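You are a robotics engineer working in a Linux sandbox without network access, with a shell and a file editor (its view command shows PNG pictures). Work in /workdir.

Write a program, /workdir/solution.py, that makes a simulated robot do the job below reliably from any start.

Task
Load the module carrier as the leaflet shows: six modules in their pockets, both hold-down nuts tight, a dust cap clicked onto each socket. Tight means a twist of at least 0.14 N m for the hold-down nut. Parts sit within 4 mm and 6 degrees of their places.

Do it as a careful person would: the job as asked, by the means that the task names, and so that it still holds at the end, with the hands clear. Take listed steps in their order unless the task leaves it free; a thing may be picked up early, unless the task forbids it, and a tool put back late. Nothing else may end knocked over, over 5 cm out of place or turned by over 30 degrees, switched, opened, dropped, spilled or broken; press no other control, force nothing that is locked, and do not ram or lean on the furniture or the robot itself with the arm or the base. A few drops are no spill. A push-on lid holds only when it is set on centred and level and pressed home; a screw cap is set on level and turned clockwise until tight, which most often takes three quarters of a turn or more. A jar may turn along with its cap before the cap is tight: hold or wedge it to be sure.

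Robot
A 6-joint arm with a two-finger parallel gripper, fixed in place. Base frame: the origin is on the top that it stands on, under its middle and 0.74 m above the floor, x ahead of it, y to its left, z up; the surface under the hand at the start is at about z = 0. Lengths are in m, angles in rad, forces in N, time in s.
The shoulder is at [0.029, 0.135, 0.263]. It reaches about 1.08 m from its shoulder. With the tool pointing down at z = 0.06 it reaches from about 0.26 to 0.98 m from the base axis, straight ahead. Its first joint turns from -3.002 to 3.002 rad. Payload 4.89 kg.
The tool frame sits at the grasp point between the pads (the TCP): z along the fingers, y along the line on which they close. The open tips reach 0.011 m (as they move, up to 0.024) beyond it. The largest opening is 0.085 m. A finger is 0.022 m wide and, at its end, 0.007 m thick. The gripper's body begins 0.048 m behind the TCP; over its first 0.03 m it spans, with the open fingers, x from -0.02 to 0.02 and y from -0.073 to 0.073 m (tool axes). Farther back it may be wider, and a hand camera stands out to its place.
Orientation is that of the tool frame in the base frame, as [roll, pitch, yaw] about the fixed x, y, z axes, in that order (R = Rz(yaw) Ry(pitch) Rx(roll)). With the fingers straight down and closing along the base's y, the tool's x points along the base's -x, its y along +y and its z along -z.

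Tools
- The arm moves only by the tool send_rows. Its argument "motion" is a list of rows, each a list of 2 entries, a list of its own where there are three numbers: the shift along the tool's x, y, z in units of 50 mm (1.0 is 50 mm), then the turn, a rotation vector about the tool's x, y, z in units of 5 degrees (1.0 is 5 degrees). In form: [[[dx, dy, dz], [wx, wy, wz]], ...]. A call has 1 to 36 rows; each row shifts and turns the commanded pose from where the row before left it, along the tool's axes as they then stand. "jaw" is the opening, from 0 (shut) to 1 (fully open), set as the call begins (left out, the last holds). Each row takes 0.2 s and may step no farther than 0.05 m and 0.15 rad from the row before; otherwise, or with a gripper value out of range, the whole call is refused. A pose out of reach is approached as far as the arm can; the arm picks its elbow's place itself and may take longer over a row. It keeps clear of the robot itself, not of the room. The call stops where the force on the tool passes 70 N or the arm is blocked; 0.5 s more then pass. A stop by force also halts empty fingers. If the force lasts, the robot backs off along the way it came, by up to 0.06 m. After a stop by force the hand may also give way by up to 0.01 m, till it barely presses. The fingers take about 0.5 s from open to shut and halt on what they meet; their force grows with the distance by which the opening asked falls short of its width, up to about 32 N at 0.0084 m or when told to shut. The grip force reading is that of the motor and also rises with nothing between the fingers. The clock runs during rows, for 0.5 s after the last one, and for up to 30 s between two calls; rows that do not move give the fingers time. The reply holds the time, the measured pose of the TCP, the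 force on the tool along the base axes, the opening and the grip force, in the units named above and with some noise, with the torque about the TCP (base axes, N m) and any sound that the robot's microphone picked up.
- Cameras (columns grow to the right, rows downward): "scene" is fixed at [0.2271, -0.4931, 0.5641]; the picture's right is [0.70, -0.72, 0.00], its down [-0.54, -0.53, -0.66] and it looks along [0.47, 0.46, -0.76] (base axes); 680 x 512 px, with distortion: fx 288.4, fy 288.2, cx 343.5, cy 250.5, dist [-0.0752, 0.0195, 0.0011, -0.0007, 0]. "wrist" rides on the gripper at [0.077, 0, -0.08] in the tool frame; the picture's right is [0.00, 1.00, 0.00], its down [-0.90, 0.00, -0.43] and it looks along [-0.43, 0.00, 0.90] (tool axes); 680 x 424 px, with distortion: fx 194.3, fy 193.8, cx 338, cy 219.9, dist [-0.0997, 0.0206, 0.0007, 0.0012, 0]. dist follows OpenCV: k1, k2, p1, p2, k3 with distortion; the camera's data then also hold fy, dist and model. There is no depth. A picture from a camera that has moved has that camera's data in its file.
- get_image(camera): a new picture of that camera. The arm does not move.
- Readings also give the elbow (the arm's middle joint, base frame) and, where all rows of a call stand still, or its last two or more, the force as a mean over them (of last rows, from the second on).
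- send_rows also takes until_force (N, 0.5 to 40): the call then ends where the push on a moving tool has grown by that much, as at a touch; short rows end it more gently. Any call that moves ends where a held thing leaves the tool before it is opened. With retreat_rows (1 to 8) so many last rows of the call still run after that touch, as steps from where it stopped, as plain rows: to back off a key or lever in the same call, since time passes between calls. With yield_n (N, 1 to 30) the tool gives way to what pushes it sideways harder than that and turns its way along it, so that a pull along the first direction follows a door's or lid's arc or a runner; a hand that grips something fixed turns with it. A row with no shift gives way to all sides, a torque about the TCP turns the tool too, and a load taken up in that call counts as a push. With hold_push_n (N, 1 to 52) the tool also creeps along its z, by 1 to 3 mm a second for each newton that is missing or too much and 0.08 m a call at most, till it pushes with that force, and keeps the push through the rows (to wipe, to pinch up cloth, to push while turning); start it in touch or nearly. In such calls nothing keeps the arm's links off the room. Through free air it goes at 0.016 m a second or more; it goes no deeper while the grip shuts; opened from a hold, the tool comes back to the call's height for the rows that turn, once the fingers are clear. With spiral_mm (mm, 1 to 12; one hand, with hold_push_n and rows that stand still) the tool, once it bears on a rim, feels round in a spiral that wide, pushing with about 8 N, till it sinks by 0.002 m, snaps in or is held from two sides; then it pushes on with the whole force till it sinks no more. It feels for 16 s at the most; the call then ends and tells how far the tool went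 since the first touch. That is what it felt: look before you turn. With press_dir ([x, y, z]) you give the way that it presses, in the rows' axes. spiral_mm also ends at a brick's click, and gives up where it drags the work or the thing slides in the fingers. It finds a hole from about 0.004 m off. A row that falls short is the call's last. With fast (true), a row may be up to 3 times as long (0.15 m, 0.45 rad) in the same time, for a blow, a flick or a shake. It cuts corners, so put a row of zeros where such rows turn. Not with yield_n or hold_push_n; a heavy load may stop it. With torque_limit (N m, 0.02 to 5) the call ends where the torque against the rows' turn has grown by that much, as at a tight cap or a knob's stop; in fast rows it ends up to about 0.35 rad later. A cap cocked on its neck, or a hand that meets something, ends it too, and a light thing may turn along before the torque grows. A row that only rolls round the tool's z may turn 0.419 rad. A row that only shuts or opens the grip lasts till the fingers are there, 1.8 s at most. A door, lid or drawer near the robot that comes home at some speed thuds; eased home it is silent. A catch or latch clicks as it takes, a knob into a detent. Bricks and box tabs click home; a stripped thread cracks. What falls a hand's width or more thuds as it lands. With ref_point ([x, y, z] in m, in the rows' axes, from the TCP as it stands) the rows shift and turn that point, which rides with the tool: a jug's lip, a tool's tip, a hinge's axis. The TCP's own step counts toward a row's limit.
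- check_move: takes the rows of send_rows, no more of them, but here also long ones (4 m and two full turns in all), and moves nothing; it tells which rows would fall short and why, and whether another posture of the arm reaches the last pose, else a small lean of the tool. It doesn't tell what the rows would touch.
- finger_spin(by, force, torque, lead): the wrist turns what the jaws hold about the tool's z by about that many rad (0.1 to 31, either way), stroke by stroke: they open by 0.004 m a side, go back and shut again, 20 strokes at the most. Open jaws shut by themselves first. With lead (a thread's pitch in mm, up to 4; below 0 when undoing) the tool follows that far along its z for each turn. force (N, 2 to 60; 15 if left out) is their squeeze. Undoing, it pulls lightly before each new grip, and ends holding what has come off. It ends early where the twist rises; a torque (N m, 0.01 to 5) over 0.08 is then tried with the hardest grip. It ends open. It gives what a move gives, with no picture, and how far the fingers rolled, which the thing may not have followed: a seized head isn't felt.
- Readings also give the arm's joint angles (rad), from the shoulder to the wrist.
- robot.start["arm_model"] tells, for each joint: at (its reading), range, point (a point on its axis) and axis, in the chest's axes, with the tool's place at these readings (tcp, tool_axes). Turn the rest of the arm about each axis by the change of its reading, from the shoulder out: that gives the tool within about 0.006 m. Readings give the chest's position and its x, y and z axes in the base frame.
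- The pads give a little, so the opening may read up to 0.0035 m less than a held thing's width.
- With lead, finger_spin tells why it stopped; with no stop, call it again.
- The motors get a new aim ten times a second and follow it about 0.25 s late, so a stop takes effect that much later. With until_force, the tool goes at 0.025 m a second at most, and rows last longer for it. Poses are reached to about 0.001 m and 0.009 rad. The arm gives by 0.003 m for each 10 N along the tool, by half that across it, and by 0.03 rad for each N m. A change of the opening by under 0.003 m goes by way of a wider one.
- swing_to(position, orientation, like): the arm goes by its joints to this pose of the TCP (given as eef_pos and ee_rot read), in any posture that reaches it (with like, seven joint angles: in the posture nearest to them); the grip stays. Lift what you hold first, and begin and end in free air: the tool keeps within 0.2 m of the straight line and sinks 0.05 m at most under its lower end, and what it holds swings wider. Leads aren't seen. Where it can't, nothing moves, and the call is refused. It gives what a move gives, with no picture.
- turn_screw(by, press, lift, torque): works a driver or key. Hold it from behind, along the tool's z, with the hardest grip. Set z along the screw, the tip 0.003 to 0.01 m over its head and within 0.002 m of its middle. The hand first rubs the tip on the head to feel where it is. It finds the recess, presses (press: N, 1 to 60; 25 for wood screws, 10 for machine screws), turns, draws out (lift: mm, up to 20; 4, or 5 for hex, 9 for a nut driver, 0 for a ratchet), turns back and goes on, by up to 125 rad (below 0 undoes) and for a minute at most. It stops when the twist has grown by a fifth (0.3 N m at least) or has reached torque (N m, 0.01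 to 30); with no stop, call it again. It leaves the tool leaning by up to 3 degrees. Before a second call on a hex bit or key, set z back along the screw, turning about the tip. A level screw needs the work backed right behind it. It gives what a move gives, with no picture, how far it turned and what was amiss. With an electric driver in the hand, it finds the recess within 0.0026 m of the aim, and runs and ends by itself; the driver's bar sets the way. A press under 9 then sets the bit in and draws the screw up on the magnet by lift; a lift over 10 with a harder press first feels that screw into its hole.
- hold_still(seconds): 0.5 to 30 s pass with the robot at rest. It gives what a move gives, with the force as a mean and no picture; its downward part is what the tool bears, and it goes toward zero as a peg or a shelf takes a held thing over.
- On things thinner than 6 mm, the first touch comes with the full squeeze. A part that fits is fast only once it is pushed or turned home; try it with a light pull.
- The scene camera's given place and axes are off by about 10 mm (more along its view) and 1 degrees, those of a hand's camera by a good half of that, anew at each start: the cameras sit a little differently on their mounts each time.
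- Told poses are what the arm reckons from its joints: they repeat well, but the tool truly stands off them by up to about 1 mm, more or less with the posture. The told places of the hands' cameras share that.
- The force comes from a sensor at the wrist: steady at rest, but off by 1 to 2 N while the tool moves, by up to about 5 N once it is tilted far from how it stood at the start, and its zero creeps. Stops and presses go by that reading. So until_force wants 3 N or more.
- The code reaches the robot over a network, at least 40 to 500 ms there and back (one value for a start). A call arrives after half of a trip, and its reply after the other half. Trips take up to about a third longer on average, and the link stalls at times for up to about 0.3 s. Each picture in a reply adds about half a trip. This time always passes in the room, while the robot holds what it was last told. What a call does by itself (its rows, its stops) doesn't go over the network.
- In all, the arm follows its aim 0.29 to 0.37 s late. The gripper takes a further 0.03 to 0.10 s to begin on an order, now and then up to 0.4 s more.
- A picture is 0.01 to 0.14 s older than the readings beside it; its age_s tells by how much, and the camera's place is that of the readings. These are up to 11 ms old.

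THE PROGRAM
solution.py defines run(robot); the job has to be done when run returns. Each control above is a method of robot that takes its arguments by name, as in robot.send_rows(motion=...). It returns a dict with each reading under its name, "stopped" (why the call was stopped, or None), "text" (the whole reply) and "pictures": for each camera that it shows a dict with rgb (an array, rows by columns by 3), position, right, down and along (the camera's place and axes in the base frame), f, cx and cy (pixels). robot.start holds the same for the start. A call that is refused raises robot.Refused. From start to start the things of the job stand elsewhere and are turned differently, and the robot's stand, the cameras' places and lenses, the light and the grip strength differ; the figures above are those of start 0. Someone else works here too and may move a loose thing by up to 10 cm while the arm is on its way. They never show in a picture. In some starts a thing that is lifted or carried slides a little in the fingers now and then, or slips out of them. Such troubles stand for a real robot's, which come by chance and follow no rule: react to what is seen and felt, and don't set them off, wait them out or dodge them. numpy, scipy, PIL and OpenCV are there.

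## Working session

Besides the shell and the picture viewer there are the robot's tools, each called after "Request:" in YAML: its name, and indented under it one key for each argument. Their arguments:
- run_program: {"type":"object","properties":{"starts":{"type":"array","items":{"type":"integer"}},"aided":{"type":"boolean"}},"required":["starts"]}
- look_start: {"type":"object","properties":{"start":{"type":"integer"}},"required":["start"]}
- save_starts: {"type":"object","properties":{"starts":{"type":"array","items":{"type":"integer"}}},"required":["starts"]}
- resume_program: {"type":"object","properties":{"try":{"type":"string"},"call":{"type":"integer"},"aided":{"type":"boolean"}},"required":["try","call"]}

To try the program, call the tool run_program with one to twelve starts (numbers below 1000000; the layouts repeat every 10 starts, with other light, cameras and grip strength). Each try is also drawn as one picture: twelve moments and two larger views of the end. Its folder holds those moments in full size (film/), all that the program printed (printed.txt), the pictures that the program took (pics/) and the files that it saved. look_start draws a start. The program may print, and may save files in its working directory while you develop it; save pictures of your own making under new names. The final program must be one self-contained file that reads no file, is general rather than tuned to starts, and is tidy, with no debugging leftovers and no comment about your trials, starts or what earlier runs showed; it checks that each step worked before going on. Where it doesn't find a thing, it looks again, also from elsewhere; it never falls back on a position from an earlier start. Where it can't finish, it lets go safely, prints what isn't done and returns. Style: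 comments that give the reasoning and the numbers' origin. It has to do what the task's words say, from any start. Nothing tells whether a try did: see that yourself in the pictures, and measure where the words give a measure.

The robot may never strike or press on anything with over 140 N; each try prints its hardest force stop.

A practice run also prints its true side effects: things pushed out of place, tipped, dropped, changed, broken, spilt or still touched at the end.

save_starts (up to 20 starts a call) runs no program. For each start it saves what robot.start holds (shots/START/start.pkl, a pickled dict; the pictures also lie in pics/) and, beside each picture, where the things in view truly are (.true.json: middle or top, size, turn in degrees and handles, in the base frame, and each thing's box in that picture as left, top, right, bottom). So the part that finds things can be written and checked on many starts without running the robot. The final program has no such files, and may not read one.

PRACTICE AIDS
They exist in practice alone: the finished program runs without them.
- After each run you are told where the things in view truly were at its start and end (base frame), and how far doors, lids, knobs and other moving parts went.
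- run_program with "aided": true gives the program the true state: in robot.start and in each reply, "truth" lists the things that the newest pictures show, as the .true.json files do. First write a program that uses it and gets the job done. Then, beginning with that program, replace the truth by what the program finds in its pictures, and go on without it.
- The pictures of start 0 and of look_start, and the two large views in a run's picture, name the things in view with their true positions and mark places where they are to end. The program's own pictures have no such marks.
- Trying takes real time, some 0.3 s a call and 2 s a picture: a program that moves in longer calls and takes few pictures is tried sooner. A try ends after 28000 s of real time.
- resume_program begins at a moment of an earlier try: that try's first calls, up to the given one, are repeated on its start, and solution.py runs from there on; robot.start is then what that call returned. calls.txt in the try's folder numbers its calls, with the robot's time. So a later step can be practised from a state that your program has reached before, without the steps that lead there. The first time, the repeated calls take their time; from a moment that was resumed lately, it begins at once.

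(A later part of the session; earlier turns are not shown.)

```bash
cd /workdir; cat src/p5*.py src/p6*.py
```

```text
# ------------------------------------------------------------------- grips

DOWN = turn(EX * np.pi)
FINGER_PLAY = 12 * MM  # the jaws open this much wider than the part
UPRIGHT = 31 * DEG  # a part goes into its place only in a grip that leans less
LEANS = np.array([0, 8, -8, 15, -15, 22, -22, 30, -30, 38, 45, 52, 60]) * DEG


class Grip:
    """A pinch on two opposite faces of a part; tool is the hand in the part's frame.

    The hand may lean about the line on which it closes (above zero: camera
    on top). The fingers' lowest corner stays at the height floor, and moves
    from the side of the face to its middle as the lean nears 45 degrees.
    """

    def __init__(self, middle, floor, heading, width, lean, cost):
        corner = np.copysign(11 * MM, -lean)
        self.tool = (flat(*middle, heading, floor) @ shift(corner * np.cos(2 * lean), 0, 0) @ DOWN
                     @ turn(EY * lean) @ shift(-corner, 0, -tip_reach(width)))
        self.width, self.lean = width, lean
        self.opening = min(width + FINGER_PLAY, FULL_OPENING)
        self.cost = cost + abs(lean) / (10 * DEG) * (1 if lean > 0 else 1.2)
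        self.pinch = np.abs(self.tool[:3, 1]) > 0.99  # the part's axis along which the pads close


def grips(middle, floor, faces):
    return [Grip(middle, floor * MM, heading * DEG, width * MM, lean, cost)
            for heading, width, cost in faces for lean in LEANS]


def all_round(width, cost):
    return [(heading, width, cost) for heading in range(0, 360, 30)]


# A module is held by its socket, with the tips above the components: best by
# the socket's ends, with the camera over the board. A cap is held by its ends
# or sides, and a nut by its hub, above the flange.
GRIPS = {
    MODULE: grips(SOCKET[:2, 3], 17.5, [(-90, 46, 0), (90, 46, 3), (0, 16, 3.5), (180, 16, 4)]),
    CAP: grips((0, 0), 1.5, [(90, 51.6, 0), (-90, 51.6, 0), (0, 21.6, 1.5), (180, 21.6, 1.5)]),
    NUT: grips((0, 0), 6.5, all_round(27, 0))}
# Rougher pinches are enough to drag a part into reach: askew on the socket or
# the cap, across the module's board, or on its coil.
DRAGS = {
    MODULE: (grips((26 * MM, -19 * MM), 1.5, [(0, 73, 0), (180, 73, 0)])
             + grips(SOCKET[:2, 3], 17.5, all_round(49, 1))
             + grips((-26 * MM, -26 * MM), 11.8, all_round(19, 4))),
    CAP: grips((0, 0), 1.5, all_round(56, 3)),
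    NUT: grips((0, 0), 1.5, all_round(48, 3))}
# Turns about the upright that leave a part the same.
SAME = {MODULE: [np.eye(4)], CAP: [np.eye(4), turn(EZ * np.pi)],
        NUT: [turn(EZ * k * 30 * DEG) for k in range(12)]}


# ----------------------------------------------------------- what is where

FOUND = 0.42  # true things agree on half of their edges or more, false ones on under a third


class Part:
    """A part at a pose; a fallen one does not lie flat and face up on the table."""

    def __init__(self, model, pose, fallen=False):
        self.model, self.pose, self.fallen = model, pose, fallen
        self.middle = apply(pose, 11 * MM * EZ)


class Place:
    """Where a part belongs. seat is its pose there in the carrier's frame, or
    for a cap in that of the module under it; mouth is how far above the seat
    the part first meets the rim."""

    def __init__(self, name, model, seat, mouth, under=None):
        self.name, self.model, self.seat, self.mouth, self.under = name, model, seat, mouth, under
        self.filled = self.fastened = self.done = False

    def pose(self, carrier):
        return (self.under.pose(carrier) if self.under else carrier) @ self.seat


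def round_about(pose, length):
    """A pose and its neighbours on the table, as guesses for a fit."""
    return [shift(x * length, y * length, 0) @ pose for x, y in
            ((0, 0), (1, 0), (-1, 0), (0, 1), (0, -1), (1, 1), (-1, -1), (1, -1), (-1, 1))]


def tumbled(model, guess):
    """The ways in which a part that fell may lie about a level guess."""
    if model is MODULE:
        return [guess @ turn(tilt * 10 * DEG) for tilt in (0 * EX, EX, -EX, EY, -EY)]
    poses = []
    for rest in RESTS[model]:
        headings = 1 if rest % 180 == 0 else 2 if model is CAP else 12
        for yaw in np.arange(headings) * 2 * np.pi / headings:
            pose = guess @ turn(EZ * yaw) @ turn(EX * rest * DEG) @ shift(0, 0, -9 * MM)
            poses.append(shift(0, 0, guess[2, 3] - model.lowest(pose)) @ pose)
    return poses


def in_line(view, a, b):
    """How far part b's middle is from the line of sight through that of a."""
    return np.linalg.norm(np.cross(unit(a.middle - view.eye), b.middle - view.eye))


class Scene:
    """Finds the things of the job and keeps track of them."""

    def __init__(self, arm):
        self.arm = arm
        self.mount_error = np.zeros(6)
        self.carrier = None
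        self.leaflet = []
        # Until the leaflet is found it could stand anywhere, 0.265 m high.
        self.tall = [Solid((-2000, -2000, 0), (2000, 2000, 265))]
        self.places, self.loose = [], []
        self.table = []  # spots that are known to be on the table
        self.dropped = set()  # kinds of part of which one may lie fallen
        self.differences = []  # between the tool's reading and its pose by the hand pictures

    def loaded(self, but=None):
        return [Part(place.model, place.pose(self.carrier))
                for place in self.places if place.filled and place is not but]

    def screens(self, but=None):
        return self.leaflet + [solid for part in self.loaded(but)
                               for solid in placed(part.model.solids, part.pose)]

    def low(self, near=None, but=None):
        """Solids of the carrier, the leaflet's foot and the parts; loose ones with 2 mm to spare."""
        if self.carrier is None:
            return []
        solids = placed(CARRIER.solids, self.carrier) + placed(self.leaflet[:1], np.eye(4), 4)
        for parts, grow in ((self.loaded(), 0), (self.loose, 2)):
            solids += [solid for part in parts if part is not but
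                       for solid in placed(part.model.solids, part.pose, grow)]
        return [s for s in solids if near is None or s.distance(near[:3, 3]) < 0.2]

    def picture(self):
        """A hand picture. The next move starts from the very pose that it was taken
        from; the readings show where the tool is from the camera's told place."""
        arm = self.arm
        view = View(arm.call("get_image", camera="wrist")["pictures"]["wrist"], arm.opening, self.mount_error)
        self.differences.append(offset(view.tool, arm.tool)[:3])
        arm.tool = view.tool @ shift(*np.median(self.differences, 0))
        return view

    def overview(self):
        return View(self.arm.call("get_image", camera="scene")["pictures"]["scene"])

    def look_at(self, spot, distance, roll=None):
        """A picture of a spot (x, y) from a clear pose, with the wrist rolled about so."""
        roll = stance(self.arm.tool)[5] if roll is None else roll
        balls, aim = hand_balls(FULL_OPENING), np.r_[spot, 0.01]
        options = []
        for lean, heading, back in itertools.product((0, 20, 40, 55, -20), range(0, 360, 20), (0, 0.1)):
            pose = (flat(*spot, heading * DEG, 0.01) @ DOWN @ turn(EY * lean * DEG)
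                    @ shift(0, 0, -distance - back))
            blocked = hidden(STAND + self.leaflet, apply(pose, MOUNT[:3, 3]), aim)
            options.append((abs(lean) / 15 + abs(stance(pose)[5] - roll) + 50 * back + 20 * blocked, pose))
        for pose, in cheapest(options):
            if fits([pose], balls, self.tall, [LOW_THINGS]) and self.arm.reaches(pose, balls):
                self.arm.travel(pose, self.tall, self.low(), opening=FULL_OPENING)
                return self.picture()
        raise Trouble("no clear pose to look from")

    # Getting the bearings

    def find_carrier(self):
        """The first, rough find. Gives the pictures that were used."""
        arm = self.arm
        arm.rise(max(0, 0.31 - arm.tool[2, 3]), 0.025)
        home = stance(arm.tool)
        for sweep, roll in ((0, 0), (0.4, 1.5), (-0.4, -1.5), (0, 2.8)):
            if roll:
                arm.travel(Postures([np.r_[home[0] + sweep, home[1:5], roll]]).tools[0], self.tall, [])
            views = [self.overview(), self.picture()]
            guess, _ = find_large(views, carrier_looks(), (0.15, 0), 0.85)
            try:
                views.append(self.look_at(guess[:2, 3], 0.3))
            except Trouble:
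                continue
            guess, _ = find_near(views[-1:], carrier_looks(), guess)
            pose, score = best_fit(views[-1], CARRIER, round_about(guess, 6 * MM), FREE)
            if score > FOUND:
                self.carrier = level(pose)
                return views
        raise Trouble("the carrier was not found")

    def find_leaflet(self, views):
        """The leaflet stands near the carrier; look round until two searches agree."""
        roll, before = stance(self.arm.tool)[5], None
        for turns in (1, 0.5, 1.5, 0.25):
            views.append(self.look_at(self.carrier[:2, 3], 0.3, wrap(roll + turns * np.pi)))
            pose, score = find_large(views, LEAFLET_LOOKS, self.carrier[:2, 3], 0.55)
            if score > 0.55 or (score > 0.3 and before is not None and apart(before, pose) < 0.04):
                return pose
            before = pose
        raise Trouble("the leaflet was not found")

    def stand_leaflet(self, pose):
        self.leaflet = placed(LEAFLET_SOLIDS, pose)
        # Its foot counts as a low thing: the fingers may have to feel for a part beside it.
        self.tall = self.leaflet[1:] + [WALL.at(pose)]

    def calibrate(self):
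        """Four views of the carrier, a quarter turn apart, show how the camera really sits.
        They are taken over its two ends in turn: from one spot, a turned camera
        could not be told from a turned carrier."""
        for _ in range(3):
            views = [self.look_at(apply(self.carrier, EX * x)[:2], 0.16, roll)
                     for x, roll in ((0.06, -2.3), (-0.06, -0.8), (0.06, 0.8), (-0.06, 2.3))]
            steps = [offset(self.carrier, find_near([view], carrier_looks(), self.carrier)[0])
                     for view in views]
            self.mount_error, carrier = calibrate(views, self.carrier @ nudge(np.mean(steps, 0)),
                                                  self.leaflet)
            checks = [fit(view, CARRIER, carrier, RESTING, self.leaflet) for view in views]
            if (all(score > 0.6 and apart(pose, carrier) < 1.5 * MM for pose, score in checks)
                    and np.linalg.norm(self.mount_error[3:]) < 2.5 * DEG):
                self.carrier = carrier
                return views
            # Most likely the carrier was moved between the pictures.
            self.mount_error = np.zeros(6)
            self.carrier, _ = find_large(views[-1:], carrier_looks(), self.carrier[:2, 3], 0.15)
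        raise Trouble("the hand camera could not be calibrated")

    def get_bearings(self):
        views = self.find_carrier()
        leaflet = self.find_leaflet(views)
        self.stand_leaflet(leaflet)
        views = views[2:] + self.calibrate()
        for view in views:
            view.correct(self.mount_error)
        closer, score = find_near(views, LEAFLET_LOOKS, leaflet)
        self.stand_leaflet(closer if score > 0.35 else leaflet)

        # The leaflet fills the far row first, or the left one as seen by its reader.
        if np.cos(yaw_of(self.carrier) - yaw_of(leaflet) - 45 * DEG) < 0:
            self.carrier = self.carrier @ turn(EZ * np.pi)
        pockets = [Place(f"module {k + 1}", MODULE, pose, CARRIER_TOP - POCKET_FLOOR)
                   for k, pose in enumerate(POCKETS)]
        studs = [Place(f"nut {k + 1}", NUT, stud @ shift(0, 0, NUT_START), STUD_TOP - CARRIER_TOP - NUT_START)
                 for k, stud in enumerate(STUDS)]
        sockets = [Place(f"cap {k + 1}", CAP, CAP_SEAT, 8 * MM, pocket) for k, pocket in enumerate(pockets)]
        self.places = pockets + studs + sockets
        self.table = list(apply(self.carrier, CARRIER.hull)[:, :2])
        for view in views[-4:]:
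            self.notice(view, self.carrier[:2, 3], 0.45)

    # Loose parts

    def on_carrier(self, part):
        return CARRIER.solids[0].at(self.carrier).distance(np.r_[part.middle[:2], 0.01]) < 0

    def measure(self, view, model, guess):
        """(score, part) for a part that lies flat on the table near the guess."""
        pose, score = best_fit(view, model, round_about(guess, 4 * MM)[:5], screens=self.leaflet)
        part = Part(model, shift(*pose[:2, 3], 0) if model is NUT else level(pose))
        return 0 if self.on_carrier(part) else score, part

    def measure_fallen(self, view, model, guesses):
        """The same for a part that lies on something, or on its side or back.
        With more freedom any fit is better, so the score is marked down."""
        found = [fit(view, model, guess, FREE if model is MODULE else FALLEN, self.leaflet)
                 for guess in guesses]
        found.sort(key=lambda result: -result[1])
        found += [fit(view, model, pose, FREE, self.leaflet, 3 * MM) for pose, _ in found[:2]]
        score, pose = max(((score - 0.1 if model.lowest(pose) > -6 * MM else 0, pose)
                           for pose, score in found), key=lambda result: result[0])
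        if tilt_of(pose) < 4 * DEG and pose[2, 3] < 4 * MM:
            return self.measure(view, model, level(pose))
        return score, Part(model, pose, fallen=True)

    def detect(self, view, model, centre, half):
        """The loose parts of one kind that a picture shows within half of centre."""
        loaded = [part for part in self.loaded() if part.model is model]
        screens = self.leaflet + [solid for part in loaded for solid in placed(model.solids, part.pose)]
        known = [part for part in self.loose
                 if part.model is model and np.abs(part.middle[:2] - centre).max() < half]
        guesses = [part.pose for part in known if not part.fallen]
        options = [self.measure(view, model, guess)
                   for guess in guesses + candidates(view, model, centre, half, 0, screens)]
        if model in self.dropped:
            lying = [part for score, part in options if score > 0.8]
            options += [self.measure_fallen(view, model, [part.pose]) for part in known if part.fallen]
            for rise in (0, 20 * MM):
                for guess in candidates(view, model, centre, half, rise, screens):
                    if np.linalg.norm(guess[:3, 3] - view.eye) < 0.45 and all(
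                            in_line(view, Part(model, guess), part) > 0.4 * model.radius for part in lying):
                        options.append(self.measure_fallen(view, model, tumbled(model, guess)))
        found = []
        for score, part in sorted(options, key=lambda option: -option[0]):
            if (score > FOUND and all(np.linalg.norm(part.middle - other.middle) > 8 * MM for other in loaded)
                    and all(in_line(view, part, other) > 0.4 * model.radius for other in found)):
                found.append(part)
        return found

    def plain(self, view, spots):
        """Which spots (x, y) the view shows near and steeply enough to find a part there."""
        points = np.c_[np.reshape(spots, (-1, 2)), np.full(np.size(spots) // 2, 0.01)]
        corners = points[:, None] + np.c_[grid((0, 0), 0.035, 0.035), np.zeros(9)]
        distance = np.linalg.norm(points - view.eye, axis=1)
        return view.shows(corners, self.leaflet).all(1) & (distance < min(0.5, 1.7 * view.eye[2]))

    def notice(self, view, centre, half):
        """Bring the list of loose parts up to date with a hand picture."""
        fresh = [part for model in (MODULE, NUT, CAP) for part in self.detect(view, model, centre, half + 0.05)
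                 if np.linalg.norm(part.middle - view.eye) < 0.6]
        self.table += [part.middle[:2] for part in fresh]

        def outdated(old):
            return (any(apart(old.pose, new.pose) < old.model.radius for new in fresh if new.model is old.model)
                    or (np.abs(old.middle[:2] - centre).max() < half and self.plain(view, old.middle[:2])[0]))

        self.loose = fresh + [old for old in self.loose if not outdated(old)]

    def lacking(self, model):
        """Whether fewer such parts are known than are still needed."""
        return (sum(part.model is model for part in self.loose)
                < sum(place.model is model and not place.filled for place in self.places))

    def survey(self, models):
        """Look where the scene camera hints at parts, then at the rest of the
        table round the carrier, until all such parts are known."""
        if not any(map(self.lacking, models)):
            return
        middle = self.carrier[:2, 3]
        overview = self.overview()
        hints = [part.middle[:2] for model in models for part in self.detect(overview, model, middle, 0.75)
                 if all(apart(part.pose, other.pose) > 0.04 for other in self.loose)]
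        cells = sorted(grid(middle, 0.66, 0.06), key=lambda cell: np.linalg.norm(cell - middle))
        cells = [cell for cell in cells if np.linalg.norm(cell - middle) < 0.66 and all(
            solid.distance(np.r_[cell, 0.05]) > 0.02 for solid in STAND + self.tall)]
        spots = np.array(hints + cells)
        while any(map(self.lacking, models)) and len(spots):
            # The hand stays within 0.45 m of the carrier, well off the side walls.
            aim = middle + (spots[0] - middle) * min(1, 0.45 / (np.linalg.norm(spots[0] - middle) + MM))
            spots = spots[1:]
            try:
                view = self.look_at(aim, 0.22)
            except Trouble:
                continue
            self.notice(view, aim, 0.4)
            spots = spots[~self.plain(view, spots)]

    # The carrier and what is on it

    def track_carrier(self, view, screens=()):
        """The carrier is loose, so it is measured anew for each part, and
        searched for within the 10 cm by which someone may have moved it."""
        pose, score = best_fit(view, CARRIER, round_about(self.carrier, 6 * MM), RESTING,
                               self.screens() + list(screens))
        if score < 0.65:
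            screens = self.leaflet + list(screens)
            looks = carrier_looks(sum(part.model is MODULE for part in self.loaded()))
            guess, _ = find_large([view], looks, self.carrier[:2, 3], 0.12,
                                  yaw_of(self.carrier) + np.arange(-6, 7) * 7.5 * DEG, screens)
            pose, score = best_fit(view, CARRIER, round_about(guess, 6 * MM), RESTING, screens)
        if score < 0.55:
            raise Trouble("the carrier does not show")
        self.carrier = pose

    def seated(self, view, place, screens=()):
        """The pose of the part in its place, or None if it does not show there
        within the task's 4 mm and 6 degrees. A nut may be anywhere on its thread."""
        seat = place.pose(self.carrier)
        model, spread, guesses = place.model, LYING, round_about(seat, 2 * MM)[:5]
        if model is MODULE:
            model, spread = SEATED, RESTING
        if model is NUT:
            spread, guesses = THREADED, [shift(0, 0, z * MM) @ seat for z in (0, -4, 4, -8)]
        pose, score = best_fit(view, model, guesses, spread, self.screens(but=place) + list(screens), 3 * MM)
        miss = offset(seat, pose) * (1, 1, 0.4 if model is NUT else 1, 1, 1, 1)
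        if score > 0.5 and np.linalg.norm(miss[:3]) < 4 * MM and np.linalg.norm(miss[3:]) < 6 * DEG:
            return pose
        return None

    def aim(self, view, place, screens=()):
        """The pose of a place, measured in this picture."""
        self.track_carrier(view, screens)
        if place.under:
            pose = self.seated(view, place.under, screens)
            if pose is None:
                raise Trouble(f"{place.under.name} does not show in its pocket")
            place.under.seat = inv(self.carrier) @ pose
        pose = place.pose(self.carrier)
        return level(pose, pose[2, 3])
```

```bash
cd /workdir; cat src/p7*.py src/p8*.py
```

```text
# ------------------------------------------------ choosing a part and a grip

CARRY_HEIGHT = 0.066  # just clear of the loaded carrier, so that a slip is a short fall

# What to do next with a part that the hand grips at the pose tool. "put": into its
# place, turned by goal; "park", "drag" and "tip": let go with the hand at goal.
Plan = collections.namedtuple("Plan", "action part grip tool goal")


def awkward(spots):
    """How far spots (x, y) are from the middle of the arm's reach."""
    return np.abs(np.linalg.norm(spots - SHOULDER[:2], axis=-1) - 0.58)


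class Planner:
    def __init__(self, arm, scene):
        self.arm, self.scene = arm, scene
        self.tried = collections.Counter()  # how often each grip was used for the present place

    def clear(self, poses, grip, low):
        """Whether the open hand fits at the poses; the first is the one that it works at."""
        balls = hand_balls(grip.opening)
        return fits(poses, balls, self.scene.tall, low + [TABLE]) and self.arm.reaches(poses[0], balls)

    def can_take(self, part, grip, tool, but=None):
        poses = [tool @ shift(0, 0, -back) for back in (0, 0.015, 0.04, 0.07)]
        own = placed(part.model.solids, part.pose, -2 if part.fallen else 0)
        return self.clear(poses, grip, self.scene.low(part.pose, but or part) + own)

    def can_put(self, tool, grip, bottom, but=None):
        poses = [shift(0, 0, rise) @ tool for rise in (0, 0.015, CARRY_HEIGHT - bottom)]
        return self.clear(poses + [tool @ APPROACH], grip, self.scene.low(tool, but))

    def bias(self, grip, pose):
        """A grip that did not get the step done gives way to others, and the one
        that the hand already stands over is kept unless another is clearly better."""
        return 2 * self.tried[grip] - 1.5 * self.arm.near(pose @ grip.tool @ APPROACH, 0.02, 0.2)

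    def endings(self, place):
        """(cost, grip, turn) for the ways to put a part in its place, best first.
        The camera sees most when it stands over the carrier."""
        seat, found = place.pose(self.scene.carrier), []
        for grip in GRIPS[place.model]:
            if abs(grip.lean) < UPRIGHT:
                tools = [(seat @ same @ grip.tool, same) for same in SAME[place.model]]
                options = [(grip.cost + 20 * apart(tool @ MOUNT, self.scene.carrier)
                            + 0.1 * abs(stance(tool)[5]), grip, same) for tool, same in tools]
                found += sorted(options, key=lambda option: option[0])[:4]
        return sorted(found, key=lambda option: option[0])

    def free_poses(self, part):
        """Level poses at clear spots of the table within easy reach, the nearest first."""
        scene = self.scene
        outline = cv2.convexHull(np.float32(scene.table))
        spots = grid(scene.carrier[:2, 3], 0.6, 0.02)
        spots = spots[awkward(spots) < 0.24]
        for solid in scene.low(but=part) + scene.tall + STAND:
            spots = spots[solid.distance(np.c_[spots, np.full(len(spots), 0.01)]) > part.model.radius + 0.02]
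        spots = [spot for spot in spots if cv2.pointPolygonTest(outline, tuple(spot), True) > -0.01]
        spots.sort(key=lambda spot: np.linalg.norm(spot - part.middle[:2]))
        picked = []
        for spot in spots:
            if len(picked) < 10 and all(np.linalg.norm(spot - other) > 0.05 for other in picked):
                picked.append(spot)
        return [flat(*spot, yaw_of(part.pose) + k * 30 * DEG)
                for spot in picked for k in (0, 1, -1, 2, -2, 3, -3, 4, -4, 5, -5, 6)]

    def parking(self, part, grip, next_grips):
        """A pose on the table at which the part can go from this grip to one of the next."""
        for goal in self.free_poses(part):
            if self.can_put(goal @ grip.tool, grip, 0, part) and any(
                    self.can_take(Part(part.model, goal), other, goal @ other.tool, part)
                    for other in next_grips):
                return goal
        return None

    def proper(self, parts, place):
        """A part goes straight to its place if one grip suits both ends, and
        else by way of the table."""
        seat = place.pose(self.scene.carrier)
        endings = self.endings(place)

        @functools.cache
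        def can_end(k):
            _, grip, same = endings[k]
            return self.can_put(seat @ same @ grip.tool, grip, seat[2, 3], parts[0] if len(parts) == 1 else None)

        can_take = functools.cache(lambda part, grip: self.can_take(part, grip, part.pose @ grip.tool))
        options = []
        for part in parts:
            costs = {grip: apart(part.pose, seat) + self.bias(grip, part.pose) for grip in GRIPS[part.model]}
            options += [(costs[grip] + cost, part, grip, k) for k, (cost, grip, _) in enumerate(endings)]
            options += [(costs[grip] + endings[0][0] + 8 + grip.cost, part, grip, None) for grip in costs]
        for part, grip, k in cheapest(options):
            if k is not None:
                if can_end(k) and can_take(part, grip):
                    return Plan("put", part, grip, part.pose @ grip.tool, endings[k][2])
            elif can_take(part, grip):
                good = itertools.islice(filter(can_end, range(len(endings))), 4)
                goal = self.parking(part, grip, [endings[k][1] for k in good])
                if goal is not None:
                    return Plan("park", part, grip, part.pose @ grip.tool, goal @ grip.tool)
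        return None

    def dragging(self, part):
        """Slide a part over the table toward the middle of the arm's reach."""
        scene = self.scene
        others = scene.low(part.pose, part)
        points = apply(part.pose, part.model.hull)

        def room(step):
            return min(solid.distance(points + step).min() for solid in others + scene.tall + STAND)

        steps = [flat(0, 0, k * 15 * DEG)[:3, 0] * length for length in (0.07, 0.035) for k in range(24)]
        steps = [step for step in steps if awkward(part.middle[:2] + step[:2]) < awkward(part.middle[:2]) - 0.015
                 and min(room(step * share) for share in (0.25, 0.5, 0.75, 1)) > min(room(0), 2 * MM) - MM]
        steps.sort(key=lambda step: awkward(part.middle[:2] + step[:2]))
        options = [(grip.cost + self.bias(grip, part.pose), grip) for grip in DRAGS[part.model]]
        for grip, in cheapest(options):
            tool = part.pose @ grip.tool
            if steps and self.can_take(part, grip, tool):
                for step in steps:
                    goal = shift(*step) @ tool
                    if self.clear([goal, shift(*step / 2) @ tool, goal @ APPROACH], grip, others):
                        return Plan("drag", part, grip, tool, goal)
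        return None

    def tipping(self, part):
        """Take a fallen cap or nut to a free spot, and tip it toward upright by up
        to a quarter turn, as much as the hand can; it then drops onto its base."""
        model, tilt = part.model, tilt_of(part.pose)
        # Among the components the fingers can come down only to the carrier's top.
        floor = max(model.lowest(part.pose), CARRIER_TOP if self.scene.on_carrier(part) else 0)
        base = flat(*part.middle[:2], yaw_of(part.pose), floor)
        # Where there is no room for a grip that can tip it, it is first just moved.
        choices = [(0, grip) for grip in GRIPS[model] + DRAGS[model]]
        if tilt > 45 * DEG:
            width = 2 * model.solids[0].half[0] / MM + 4
            choices += itertools.product((90, 75, 60), grips((0, 0), 1.5, [(90, width, 0), (-90, width, 0)]))
        options = []
        for tip, grip in choices:
            hand = turn(-EX * tip * DEG) @ grip.tool
            balls = hand_balls(grip.opening, apply(inv(base @ grip.tool) @ part.pose, model.hull))
            lowest = (apply(hand, balls[:, :3])[:, 2] - balls[:, 3]).min()
            hand = shift(0, 0, 4 * MM - lowest) @ hand
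            if hand[2, 2] < -0.45:
                # The lower the hand lets go, the less the part tumbles.
                cost = hand[2, 3] / (4 * MM) - tip / 3 + grip.cost / 2 + self.bias(grip, base)
                options.append((cost, grip, hand))
        spots = self.free_poses(part)
        for grip, hand in cheapest(options):
            if self.can_take(part, grip, base @ grip.tool):
                for spot in spots:
                    if self.can_put(spot @ hand, grip, 0.02, part):
                        return Plan("tip", part, grip, base @ grip.tool, spot @ hand)
        return None

    def plan(self, place):
        """The next thing to do for a place. Fallen parts go first: they may be in the way."""
        parts = [part for part in self.scene.loose if part.model is place.model]
        if not parts:
            raise Trouble(f"no {place.model.name} was found")
        fallen = [part for part in parts if part.fallen]
        lying = [part for part in parts if not part.fallen]
        attempts = itertools.chain(
            (self.proper([part], place) if part.model is MODULE else self.tipping(part) for part in fallen),
            (self.proper(group, place) for group in [lying]), map(self.dragging, lying))
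        for plan in attempts:
            if plan:
                return plan
        raise Trouble(f"no {place.model.name} can be gripped")


# ----------------------------------------------------------------- the job

TWIST = 0.2  # N m: the 0.14 that is asked, and a margin for the wrist sensor
TRIES = 8  # for each step of the leaflet


class Held:
    """A part in the fingers; pose is in the tool frame, width the reading when it was gripped."""

    def __init__(self, model, grip, pose, width):
        self.model, self.grip, self.pose, self.width = model, grip, pose, width

    def points(self):
        return apply(self.pose, self.model.point[::4])


class Job:
    def __init__(self, robot):
        self.arm = Arm(robot)
        self.scene = Scene(self.arm)
        self.planner = Planner(self.arm, self.scene)
        self.held = None

    def go(self, pose, opening=None):
        load = self.held.points() if self.held else ()
        self.arm.travel(pose, self.scene.tall, self.scene.low(), load, opening)

    def holding(self):
        return self.held is not None and self.arm.opening > self.held.width - 3 * MM

    # Picking up

    def approach(self, place):
        """Stand over a part that a fresh picture shows where it was expected."""
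        arm, scene = self.arm, self.scene
        for looks in range(7):
            if not any(part.model is place.model for part in scene.loose):
                scene.survey([place.model])
            plan = self.planner.plan(place)
            above = plan.tool @ APPROACH
            if looks and arm.near(above, 0.02, 0.2) and abs(arm.opening - plan.grip.opening) < 4 * MM:
                return plan
            self.go(above, plan.grip.opening)
            scene.notice(scene.picture(), plan.part.middle[:2], 0.16)
        raise Trouble(f"the {place.model.name} does not stay put")

    def reach_down(self, tool):
        """Bring the open fingers round a part."""
        self.arm.move(tool @ shift(0, 0, -0.04))
        if self.arm.feel(tool, 7):
            raise Trouble("the fingers met something on their way down")
        if not self.arm.near(tool, 3 * MM, 0.04):
            raise Trouble("the arm fell short of the part")

    def lift(self):
        """Up to the carrying height; under the stand's plate there is room for less."""
        arm, held = self.arm, self.held
        balls = hand_balls(arm.opening, held.points())
        rises = [rise for rise in (CARRY_HEIGHT - held.model.lowest(arm.tool @ held.pose), 0.03, 0.012)
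                 if fits([shift(0, 0, rise) @ arm.tool], balls, self.scene.tall, [TABLE])]
        arm.rise(max(rises + [4 * MM]))

    def take(self, plan):
        arm, scene, part, grip = self.arm, self.scene, plan.part, plan.grip
        self.reach_down(plan.tool)
        arm.jaws(0)
        # The pads give, so the opening reads up to 3.5 mm under the width.
        if not -4.5 * MM < arm.opening - grip.width < 2.5 * MM:
            raise Trouble(f"the fingers missed the {part.model.name}")
        # The pads have centred the part and turned it square to them.
        view = scene.picture()
        guess = arm.tool @ inv(grip.tool)
        spread = np.where(np.r_[grip.pinch, 0, 0, 1], (0.3 * MM,) * 3 + (0.005,) * 3, FREE if part.fallen else LYING)
        pose, score = best_fit(view, part.model, round_about(guess if part.fallen else level(guess), 3 * MM),
                               spread, scene.leaflet)
        if score < FOUND:
            raise Trouble(f"the {part.model.name} does not show between the fingers")
        scene.loose.remove(part)
        self.held = Held(part.model, grip, inv(arm.tool) @ pose, arm.opening)
        self.lift()

    def rearrange(self, plan):
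        """Drag, park or tip a part. The grip need not be exact, as the part is found anew."""
        arm, part = self.arm, plan.part
        self.reach_down(plan.tool)
        arm.jaws(0)
        if arm.opening < 3 * MM:
            raise Trouble(f"the fingers missed the {part.model.name}")
        self.scene.loose.remove(part)
        self.held = Held(part.model, plan.grip, inv(arm.tool) @ part.pose, arm.opening)
        if plan.action == "drag":
            arm.feel(plan.goal @ inv(plan.tool) @ arm.tool, 12)
            self.let_go()
        else:
            self.lift()
            self.set_down(plan.goal)
        self.find_dropped(part.model, (plan.goal @ inv(plan.tool) @ part.pose)[:2, 3])

    # Putting down

    def check_hold(self, view):
        """Measure the part in the fingers. It can slide down between the pads,
        and a module's weight can make it sag about their line."""
        held, tool, screens = self.held, self.arm.tool, self.scene.leaflet
        if not self.holding():
            raise Trouble(f"the {held.model.name} slipped out of the fingers")
        pose = tool @ held.pose
        slides = [shift(0, 0, -slide * MM) for slide in (0, 4, 8, 12)]
        seen, score = best_fit(view, held.model, [slide @ pose for slide in slides], SLID, screens)
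        if held.model is MODULE and score < 0.75:
            pinch = held.grip.pinch
            spread = np.r_[np.where(pinch, 0.5 * MM, 8 * MM), np.where(pinch, 0.2, 0.01)]
            guesses = [slide @ tool @ turn(EY * sag * DEG) @ held.pose
                       for sag in (0, 8, -8, 16, -16) for slide in slides]
            sagged, better = best_fit(view, MODULE, guesses, spread, screens)
            if better > score + 0.1:
                seen, score = sagged, better
        if score < FOUND:
            raise Trouble(f"the {held.model.name} does not show between the fingers")
        # Light and background shift these fits by a millimetre or so.
        change = offset(pose, seen)
        if np.linalg.norm(change[:3]) > 2 * MM or np.linalg.norm(change[3:]) > 1.2 * DEG:
            held.pose = inv(tool) @ seen

    def hover(self, goal, mouth, aim):
        """Bring the held part to just above the mouth of a goal; aim measures the goal anew."""
        arm, held = self.arm, self.held
        for _ in range(6):
            if apart(arm.tool @ held.pose, goal) > 0.02:
                self.go(shift(0, 0, CARRY_HEIGHT - goal[2, 3]) @ goal @ inv(held.pose))
            view = self.scene.picture()
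            self.check_hold(view)
            goal = aim(view, placed(held.model.solids, arm.tool @ held.pose))
            above = shift(0, 0, mouth + 6 * MM) @ goal @ inv(held.pose)
            if arm.near(above, 2 * MM, 1.5 * DEG):
                return goal
            if not fits([above], hand_balls(arm.opening), self.scene.tall, self.scene.low(goal)):
                raise Trouble(f"the {held.model.name} hangs too crooked to be put in")
            if apart(arm.tool @ held.pose, goal) <= 0.02:
                # First across, then down, so that it stays clear of its neighbours.
                across = shift(0, 0, max(0, self.short_of(goal) - mouth - 6 * MM)) @ above
                arm.follow(arm.line(across, 0.02) + arm.line(above, 0.02, across))
        raise Trouble(f"the {held.model.name} does not hang still")

    def short_of(self, goal):
        return (self.arm.tool @ self.held.pose - goal)[2, 3]

    def lower(self, goal, mouth):
        """Set the held part down by touch."""
        arm, tool = self.arm, goal @ inv(self.held.pose)
        arm.move(shift(0, 0, mouth + 3 * MM) @ tool)
        arm.feel(shift(0, 0, -3 * MM) @ tool, 5)
        if not self.holding():
            raise Trouble(f"the {self.held.model.name} slipped out of the fingers")

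    def let_go(self):
        opening, self.held = self.held.grip.opening, None
        self.arm.jaws(opening)
        self.arm.move(self.arm.tool @ APPROACH, 0.015)

    def set_down(self, tool):
        """Put the held part on the table, which it meets about at this tool pose,
        or sooner if it has slid or sagged."""
        self.go(shift(0, 0, CARRY_HEIGHT) @ tool)
        self.arm.move(shift(0, 0, 0.025) @ tool)
        self.arm.feel(shift(0, 0, -5 * MM) @ tool, 4)
        self.let_go()

    def coax(self, goal, model):
        """A cap or nut has under 1 mm of play. A firmer push clicks a cap home,
        also over its chamfer; what still bears on the rim is felt round for the fit."""
        arm = self.arm
        if model is CAP:
            arm.feel(shift(0, 0, -12 * MM) @ arm.tool, 10)
        if self.short_of(goal) > 3 * MM and not arm.clicked:
            arm.send([STILL] * 3, hold_push_n=10, spiral_mm=3, press_dir=(-arm.tool[2, :3]).tolist())

    def put(self, place, same):
        arm, scene = self.arm, self.scene
        for _ in range(3):
            goal = self.hover(place.pose(scene.carrier) @ same, place.mouth,
                              lambda view, screens: scene.aim(view, place, screens) @ same)
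            arm.clicked = False
            self.lower(goal, place.mouth)
            if place.model is not MODULE:
                self.coax(goal, place.model)
            if self.short_of(goal) < 3 * MM or arm.clicked:
                place.filled, place.fastened = True, arm.clicked
                return self.let_go()
            arm.rise(max(place.mouth + 12 * MM - self.short_of(goal), 6 * MM), 0.01)
        raise Trouble(f"{place.name} does not go in")

    # Fastening

    def stand_over(self, place, choices, opening):
        """Go over a filled place for one of the grips; gives the tool pose, freshly measured."""
        seat = place.pose(self.scene.carrier)
        for grip, in cheapest([(grip.cost + abs(stance(seat @ grip.tool)[5] + 0.5), grip) for grip in choices]):
            if self.planner.clear([seat @ grip.tool, seat @ grip.tool @ APPROACH], grip, []):
                self.go(seat @ grip.tool @ APPROACH, opening)
                return self.scene.aim(self.scene.picture(), place) @ grip.tool
        raise Trouble(f"{place.name} is out of reach")

    def tighten(self, place):
        """Run a nut down its six turns of 1 mm until the twist is reached."""
        arm, upright = self.arm, [grip for grip in GRIPS[NUT] if grip.lean == 0]
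        self.reach_down(self.stand_over(place, upright, upright[0].opening))
        for _ in range(4):
            reply = arm.read(arm.call("finger_spin", by=20, force=15, torque=TWIST, lead=1.0))
            if reply["stopped"]:
                break
        arm.move(arm.tool @ APPROACH, 0.015)
        self.confirm(place)
        if "twist" not in str(reply["stopped"]) or place.seat[2, 3] > CARRIER_TOP + NUT_START / 2:
            raise Trouble(f"{place.name} is not tight")

    def press(self, place):
        """Press a cap that has not clicked home with the shut fingertips on its rib."""
        tips = grips((0, 0), CAP_RIB[1][2], [(0, 0, 0), (180, 0, 0)])
        tool = self.stand_over(place, [grip for grip in tips if abs(grip.lean) < UPRIGHT], 1 * MM)
        self.arm.move(shift(0, 0, 15 * MM) @ tool)
        self.arm.feel(shift(0, 0, -12 * MM) @ tool, 20)
        self.arm.move(tool @ APPROACH, 0.015)
        self.confirm(place)

    def confirm(self, place):
        """Look whether the part sits in its place; if not, it counts as dropped."""
        scene = self.scene
        view = scene.picture()
        scene.aim(view, place)
        pose = scene.seated(view, place)
        if pose is None:
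            view = scene.look_at(place.pose(scene.carrier)[:2, 3], 0.1, wrap(stance(self.arm.tool)[5] + 1.5))
            scene.aim(view, place)
            pose = scene.seated(view, place)
        if pose is None:
            place.filled = place.fastened = False
            scene.dropped.add(place.model)
            raise Trouble(f"{place.name} does not show in its place")
        if place.model is NUT:
            place.seat = shift(0, 0, (pose - place.pose(scene.carrier))[2, 3]) @ place.seat

    # The steps, and what to do when one fails

    def fill(self, place):
        for _ in range(6):
            plan = self.approach(place)
            self.planner.tried[plan.grip] += 1
            if plan.action == "put":
                self.take(plan)
                return self.put(place, plan.goal)
            self.rearrange(plan)
        raise Trouble(f"no {place.model.name} could be brought into a good grip")

    def step(self, place):
        if not place.filled:
            self.fill(place)
        self.confirm(place)
        if place.model is NUT:
            self.tighten(place)
        elif place.model is CAP and not place.fastened:
            self.press(place)
        place.done = True

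    def find_dropped(self, model, spot):
        """Look for a part that left the fingers about there, from up to four sides."""
        scene = self.scene
        scene.dropped.add(model)
        roll = stance(self.arm.tool)[5]
        for turns in (0, 1, 0.5, 1.5):
            with contextlib.suppress(Trouble):
                scene.notice(scene.look_at(spot, 0.12, wrap(roll + turns * np.pi)), spot, 0.2)
            if not scene.lacking(model):
                return

    def set_aside(self):
        """Put what the fingers hold down on a free spot of the table, or failing that right below."""
        arm, held = self.arm, self.held
        goal = self.planner.parking(Part(held.model, arm.tool @ held.pose), held.grip, GRIPS[held.model])
        if goal is not None:
            with contextlib.suppress(Trouble):
                self.set_down(goal @ inv(held.pose))
        if self.holding():
            arm.feel(shift(0, 0, -arm.tool[2, 3]) @ arm.tool, 4)
            self.let_go()

    def recover(self, place):
        """After a trouble: empty the hand, back off, and see how things lie now."""
        arm, scene = self.arm, self.scene
        arm.send([STILL] * 3)
        dropped = self.held is not None
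        if self.holding():
            self.set_aside()
        # A move is stopped some three rows after a slip.
        self.held, spot = None, arm.trail[-4:][0][:2, 3]
        arm.jaws(min(arm.opening + FINGER_PLAY, FULL_OPENING))
        if arm.tool[2, 3] < 0.08:
            arm.move(arm.tool @ APPROACH, 0.015)
        seat = place.pose(scene.carrier)
        if dropped and apart(arm.tool, seat) < 0.1:
            # It may have fallen right into its place.
            view = scene.look_at(seat[:2, 3], 0.1)
            scene.aim(view, place)
            place.filled = scene.seated(view, place) is not None
        if not place.filled and (dropped or scene.lacking(place.model)):
            self.find_dropped(place.model, spot)
        elif not place.filled:
            scene.notice(scene.look_at(spot, 0.15), spot, 0.2)

    def work_at(self, place):
        self.planner.tried.clear()
        for attempt in range(TRIES):
            try:
                if attempt:
                    self.recover(place)
                return self.step(place)
            except Trouble as trouble:
                print(f"{place.name}: {trouble}")
        raise Trouble(f"{place.name} was given up")

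    def review(self):
        """Look over the whole carrier; a step whose part does not show is taken up again."""
        scene = self.scene
        view = scene.look_at(scene.carrier[:2, 3], 0.14)
        scene.track_carrier(view)
        for place in scene.places:
            place.done = place.done and scene.seated(view, place) is not None

    def do(self):
        """Follow the leaflet, with a review before the nuts lock the modules in and one at the end."""
        scene = self.scene
        scene.get_bearings()
        scene.survey([MODULE, NUT, CAP])
        for places in (scene.places[:len(POCKETS)], scene.places):
            for place in places:
                if not place.done:
                    self.work_at(place)
            self.review()
            for place in places:
                if not place.done:
                    self.work_at(place)

    def withdraw(self):
        """Leave nothing in the fingers, and the hand clear above the work."""
        arm = self.arm
        if self.holding():
            self.set_aside()
        if arm.tool[2, 3] < 0.16:
            arm.move(arm.tool @ APPROACH)


def run(robot):
    job = Job(robot)
    try:
        job.do()
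        print("The carrier is loaded.")
    except Trouble as trouble:
        left = [place.name for place in job.scene.places if not place.done]
        print(f"Stopped, as {trouble}. Not done: {', '.join(left) if job.scene.places else 'everything'}.")
    try:
        job.withdraw()
    except Trouble as trouble:
        print(f"The hand is not clear: {trouble}")
```

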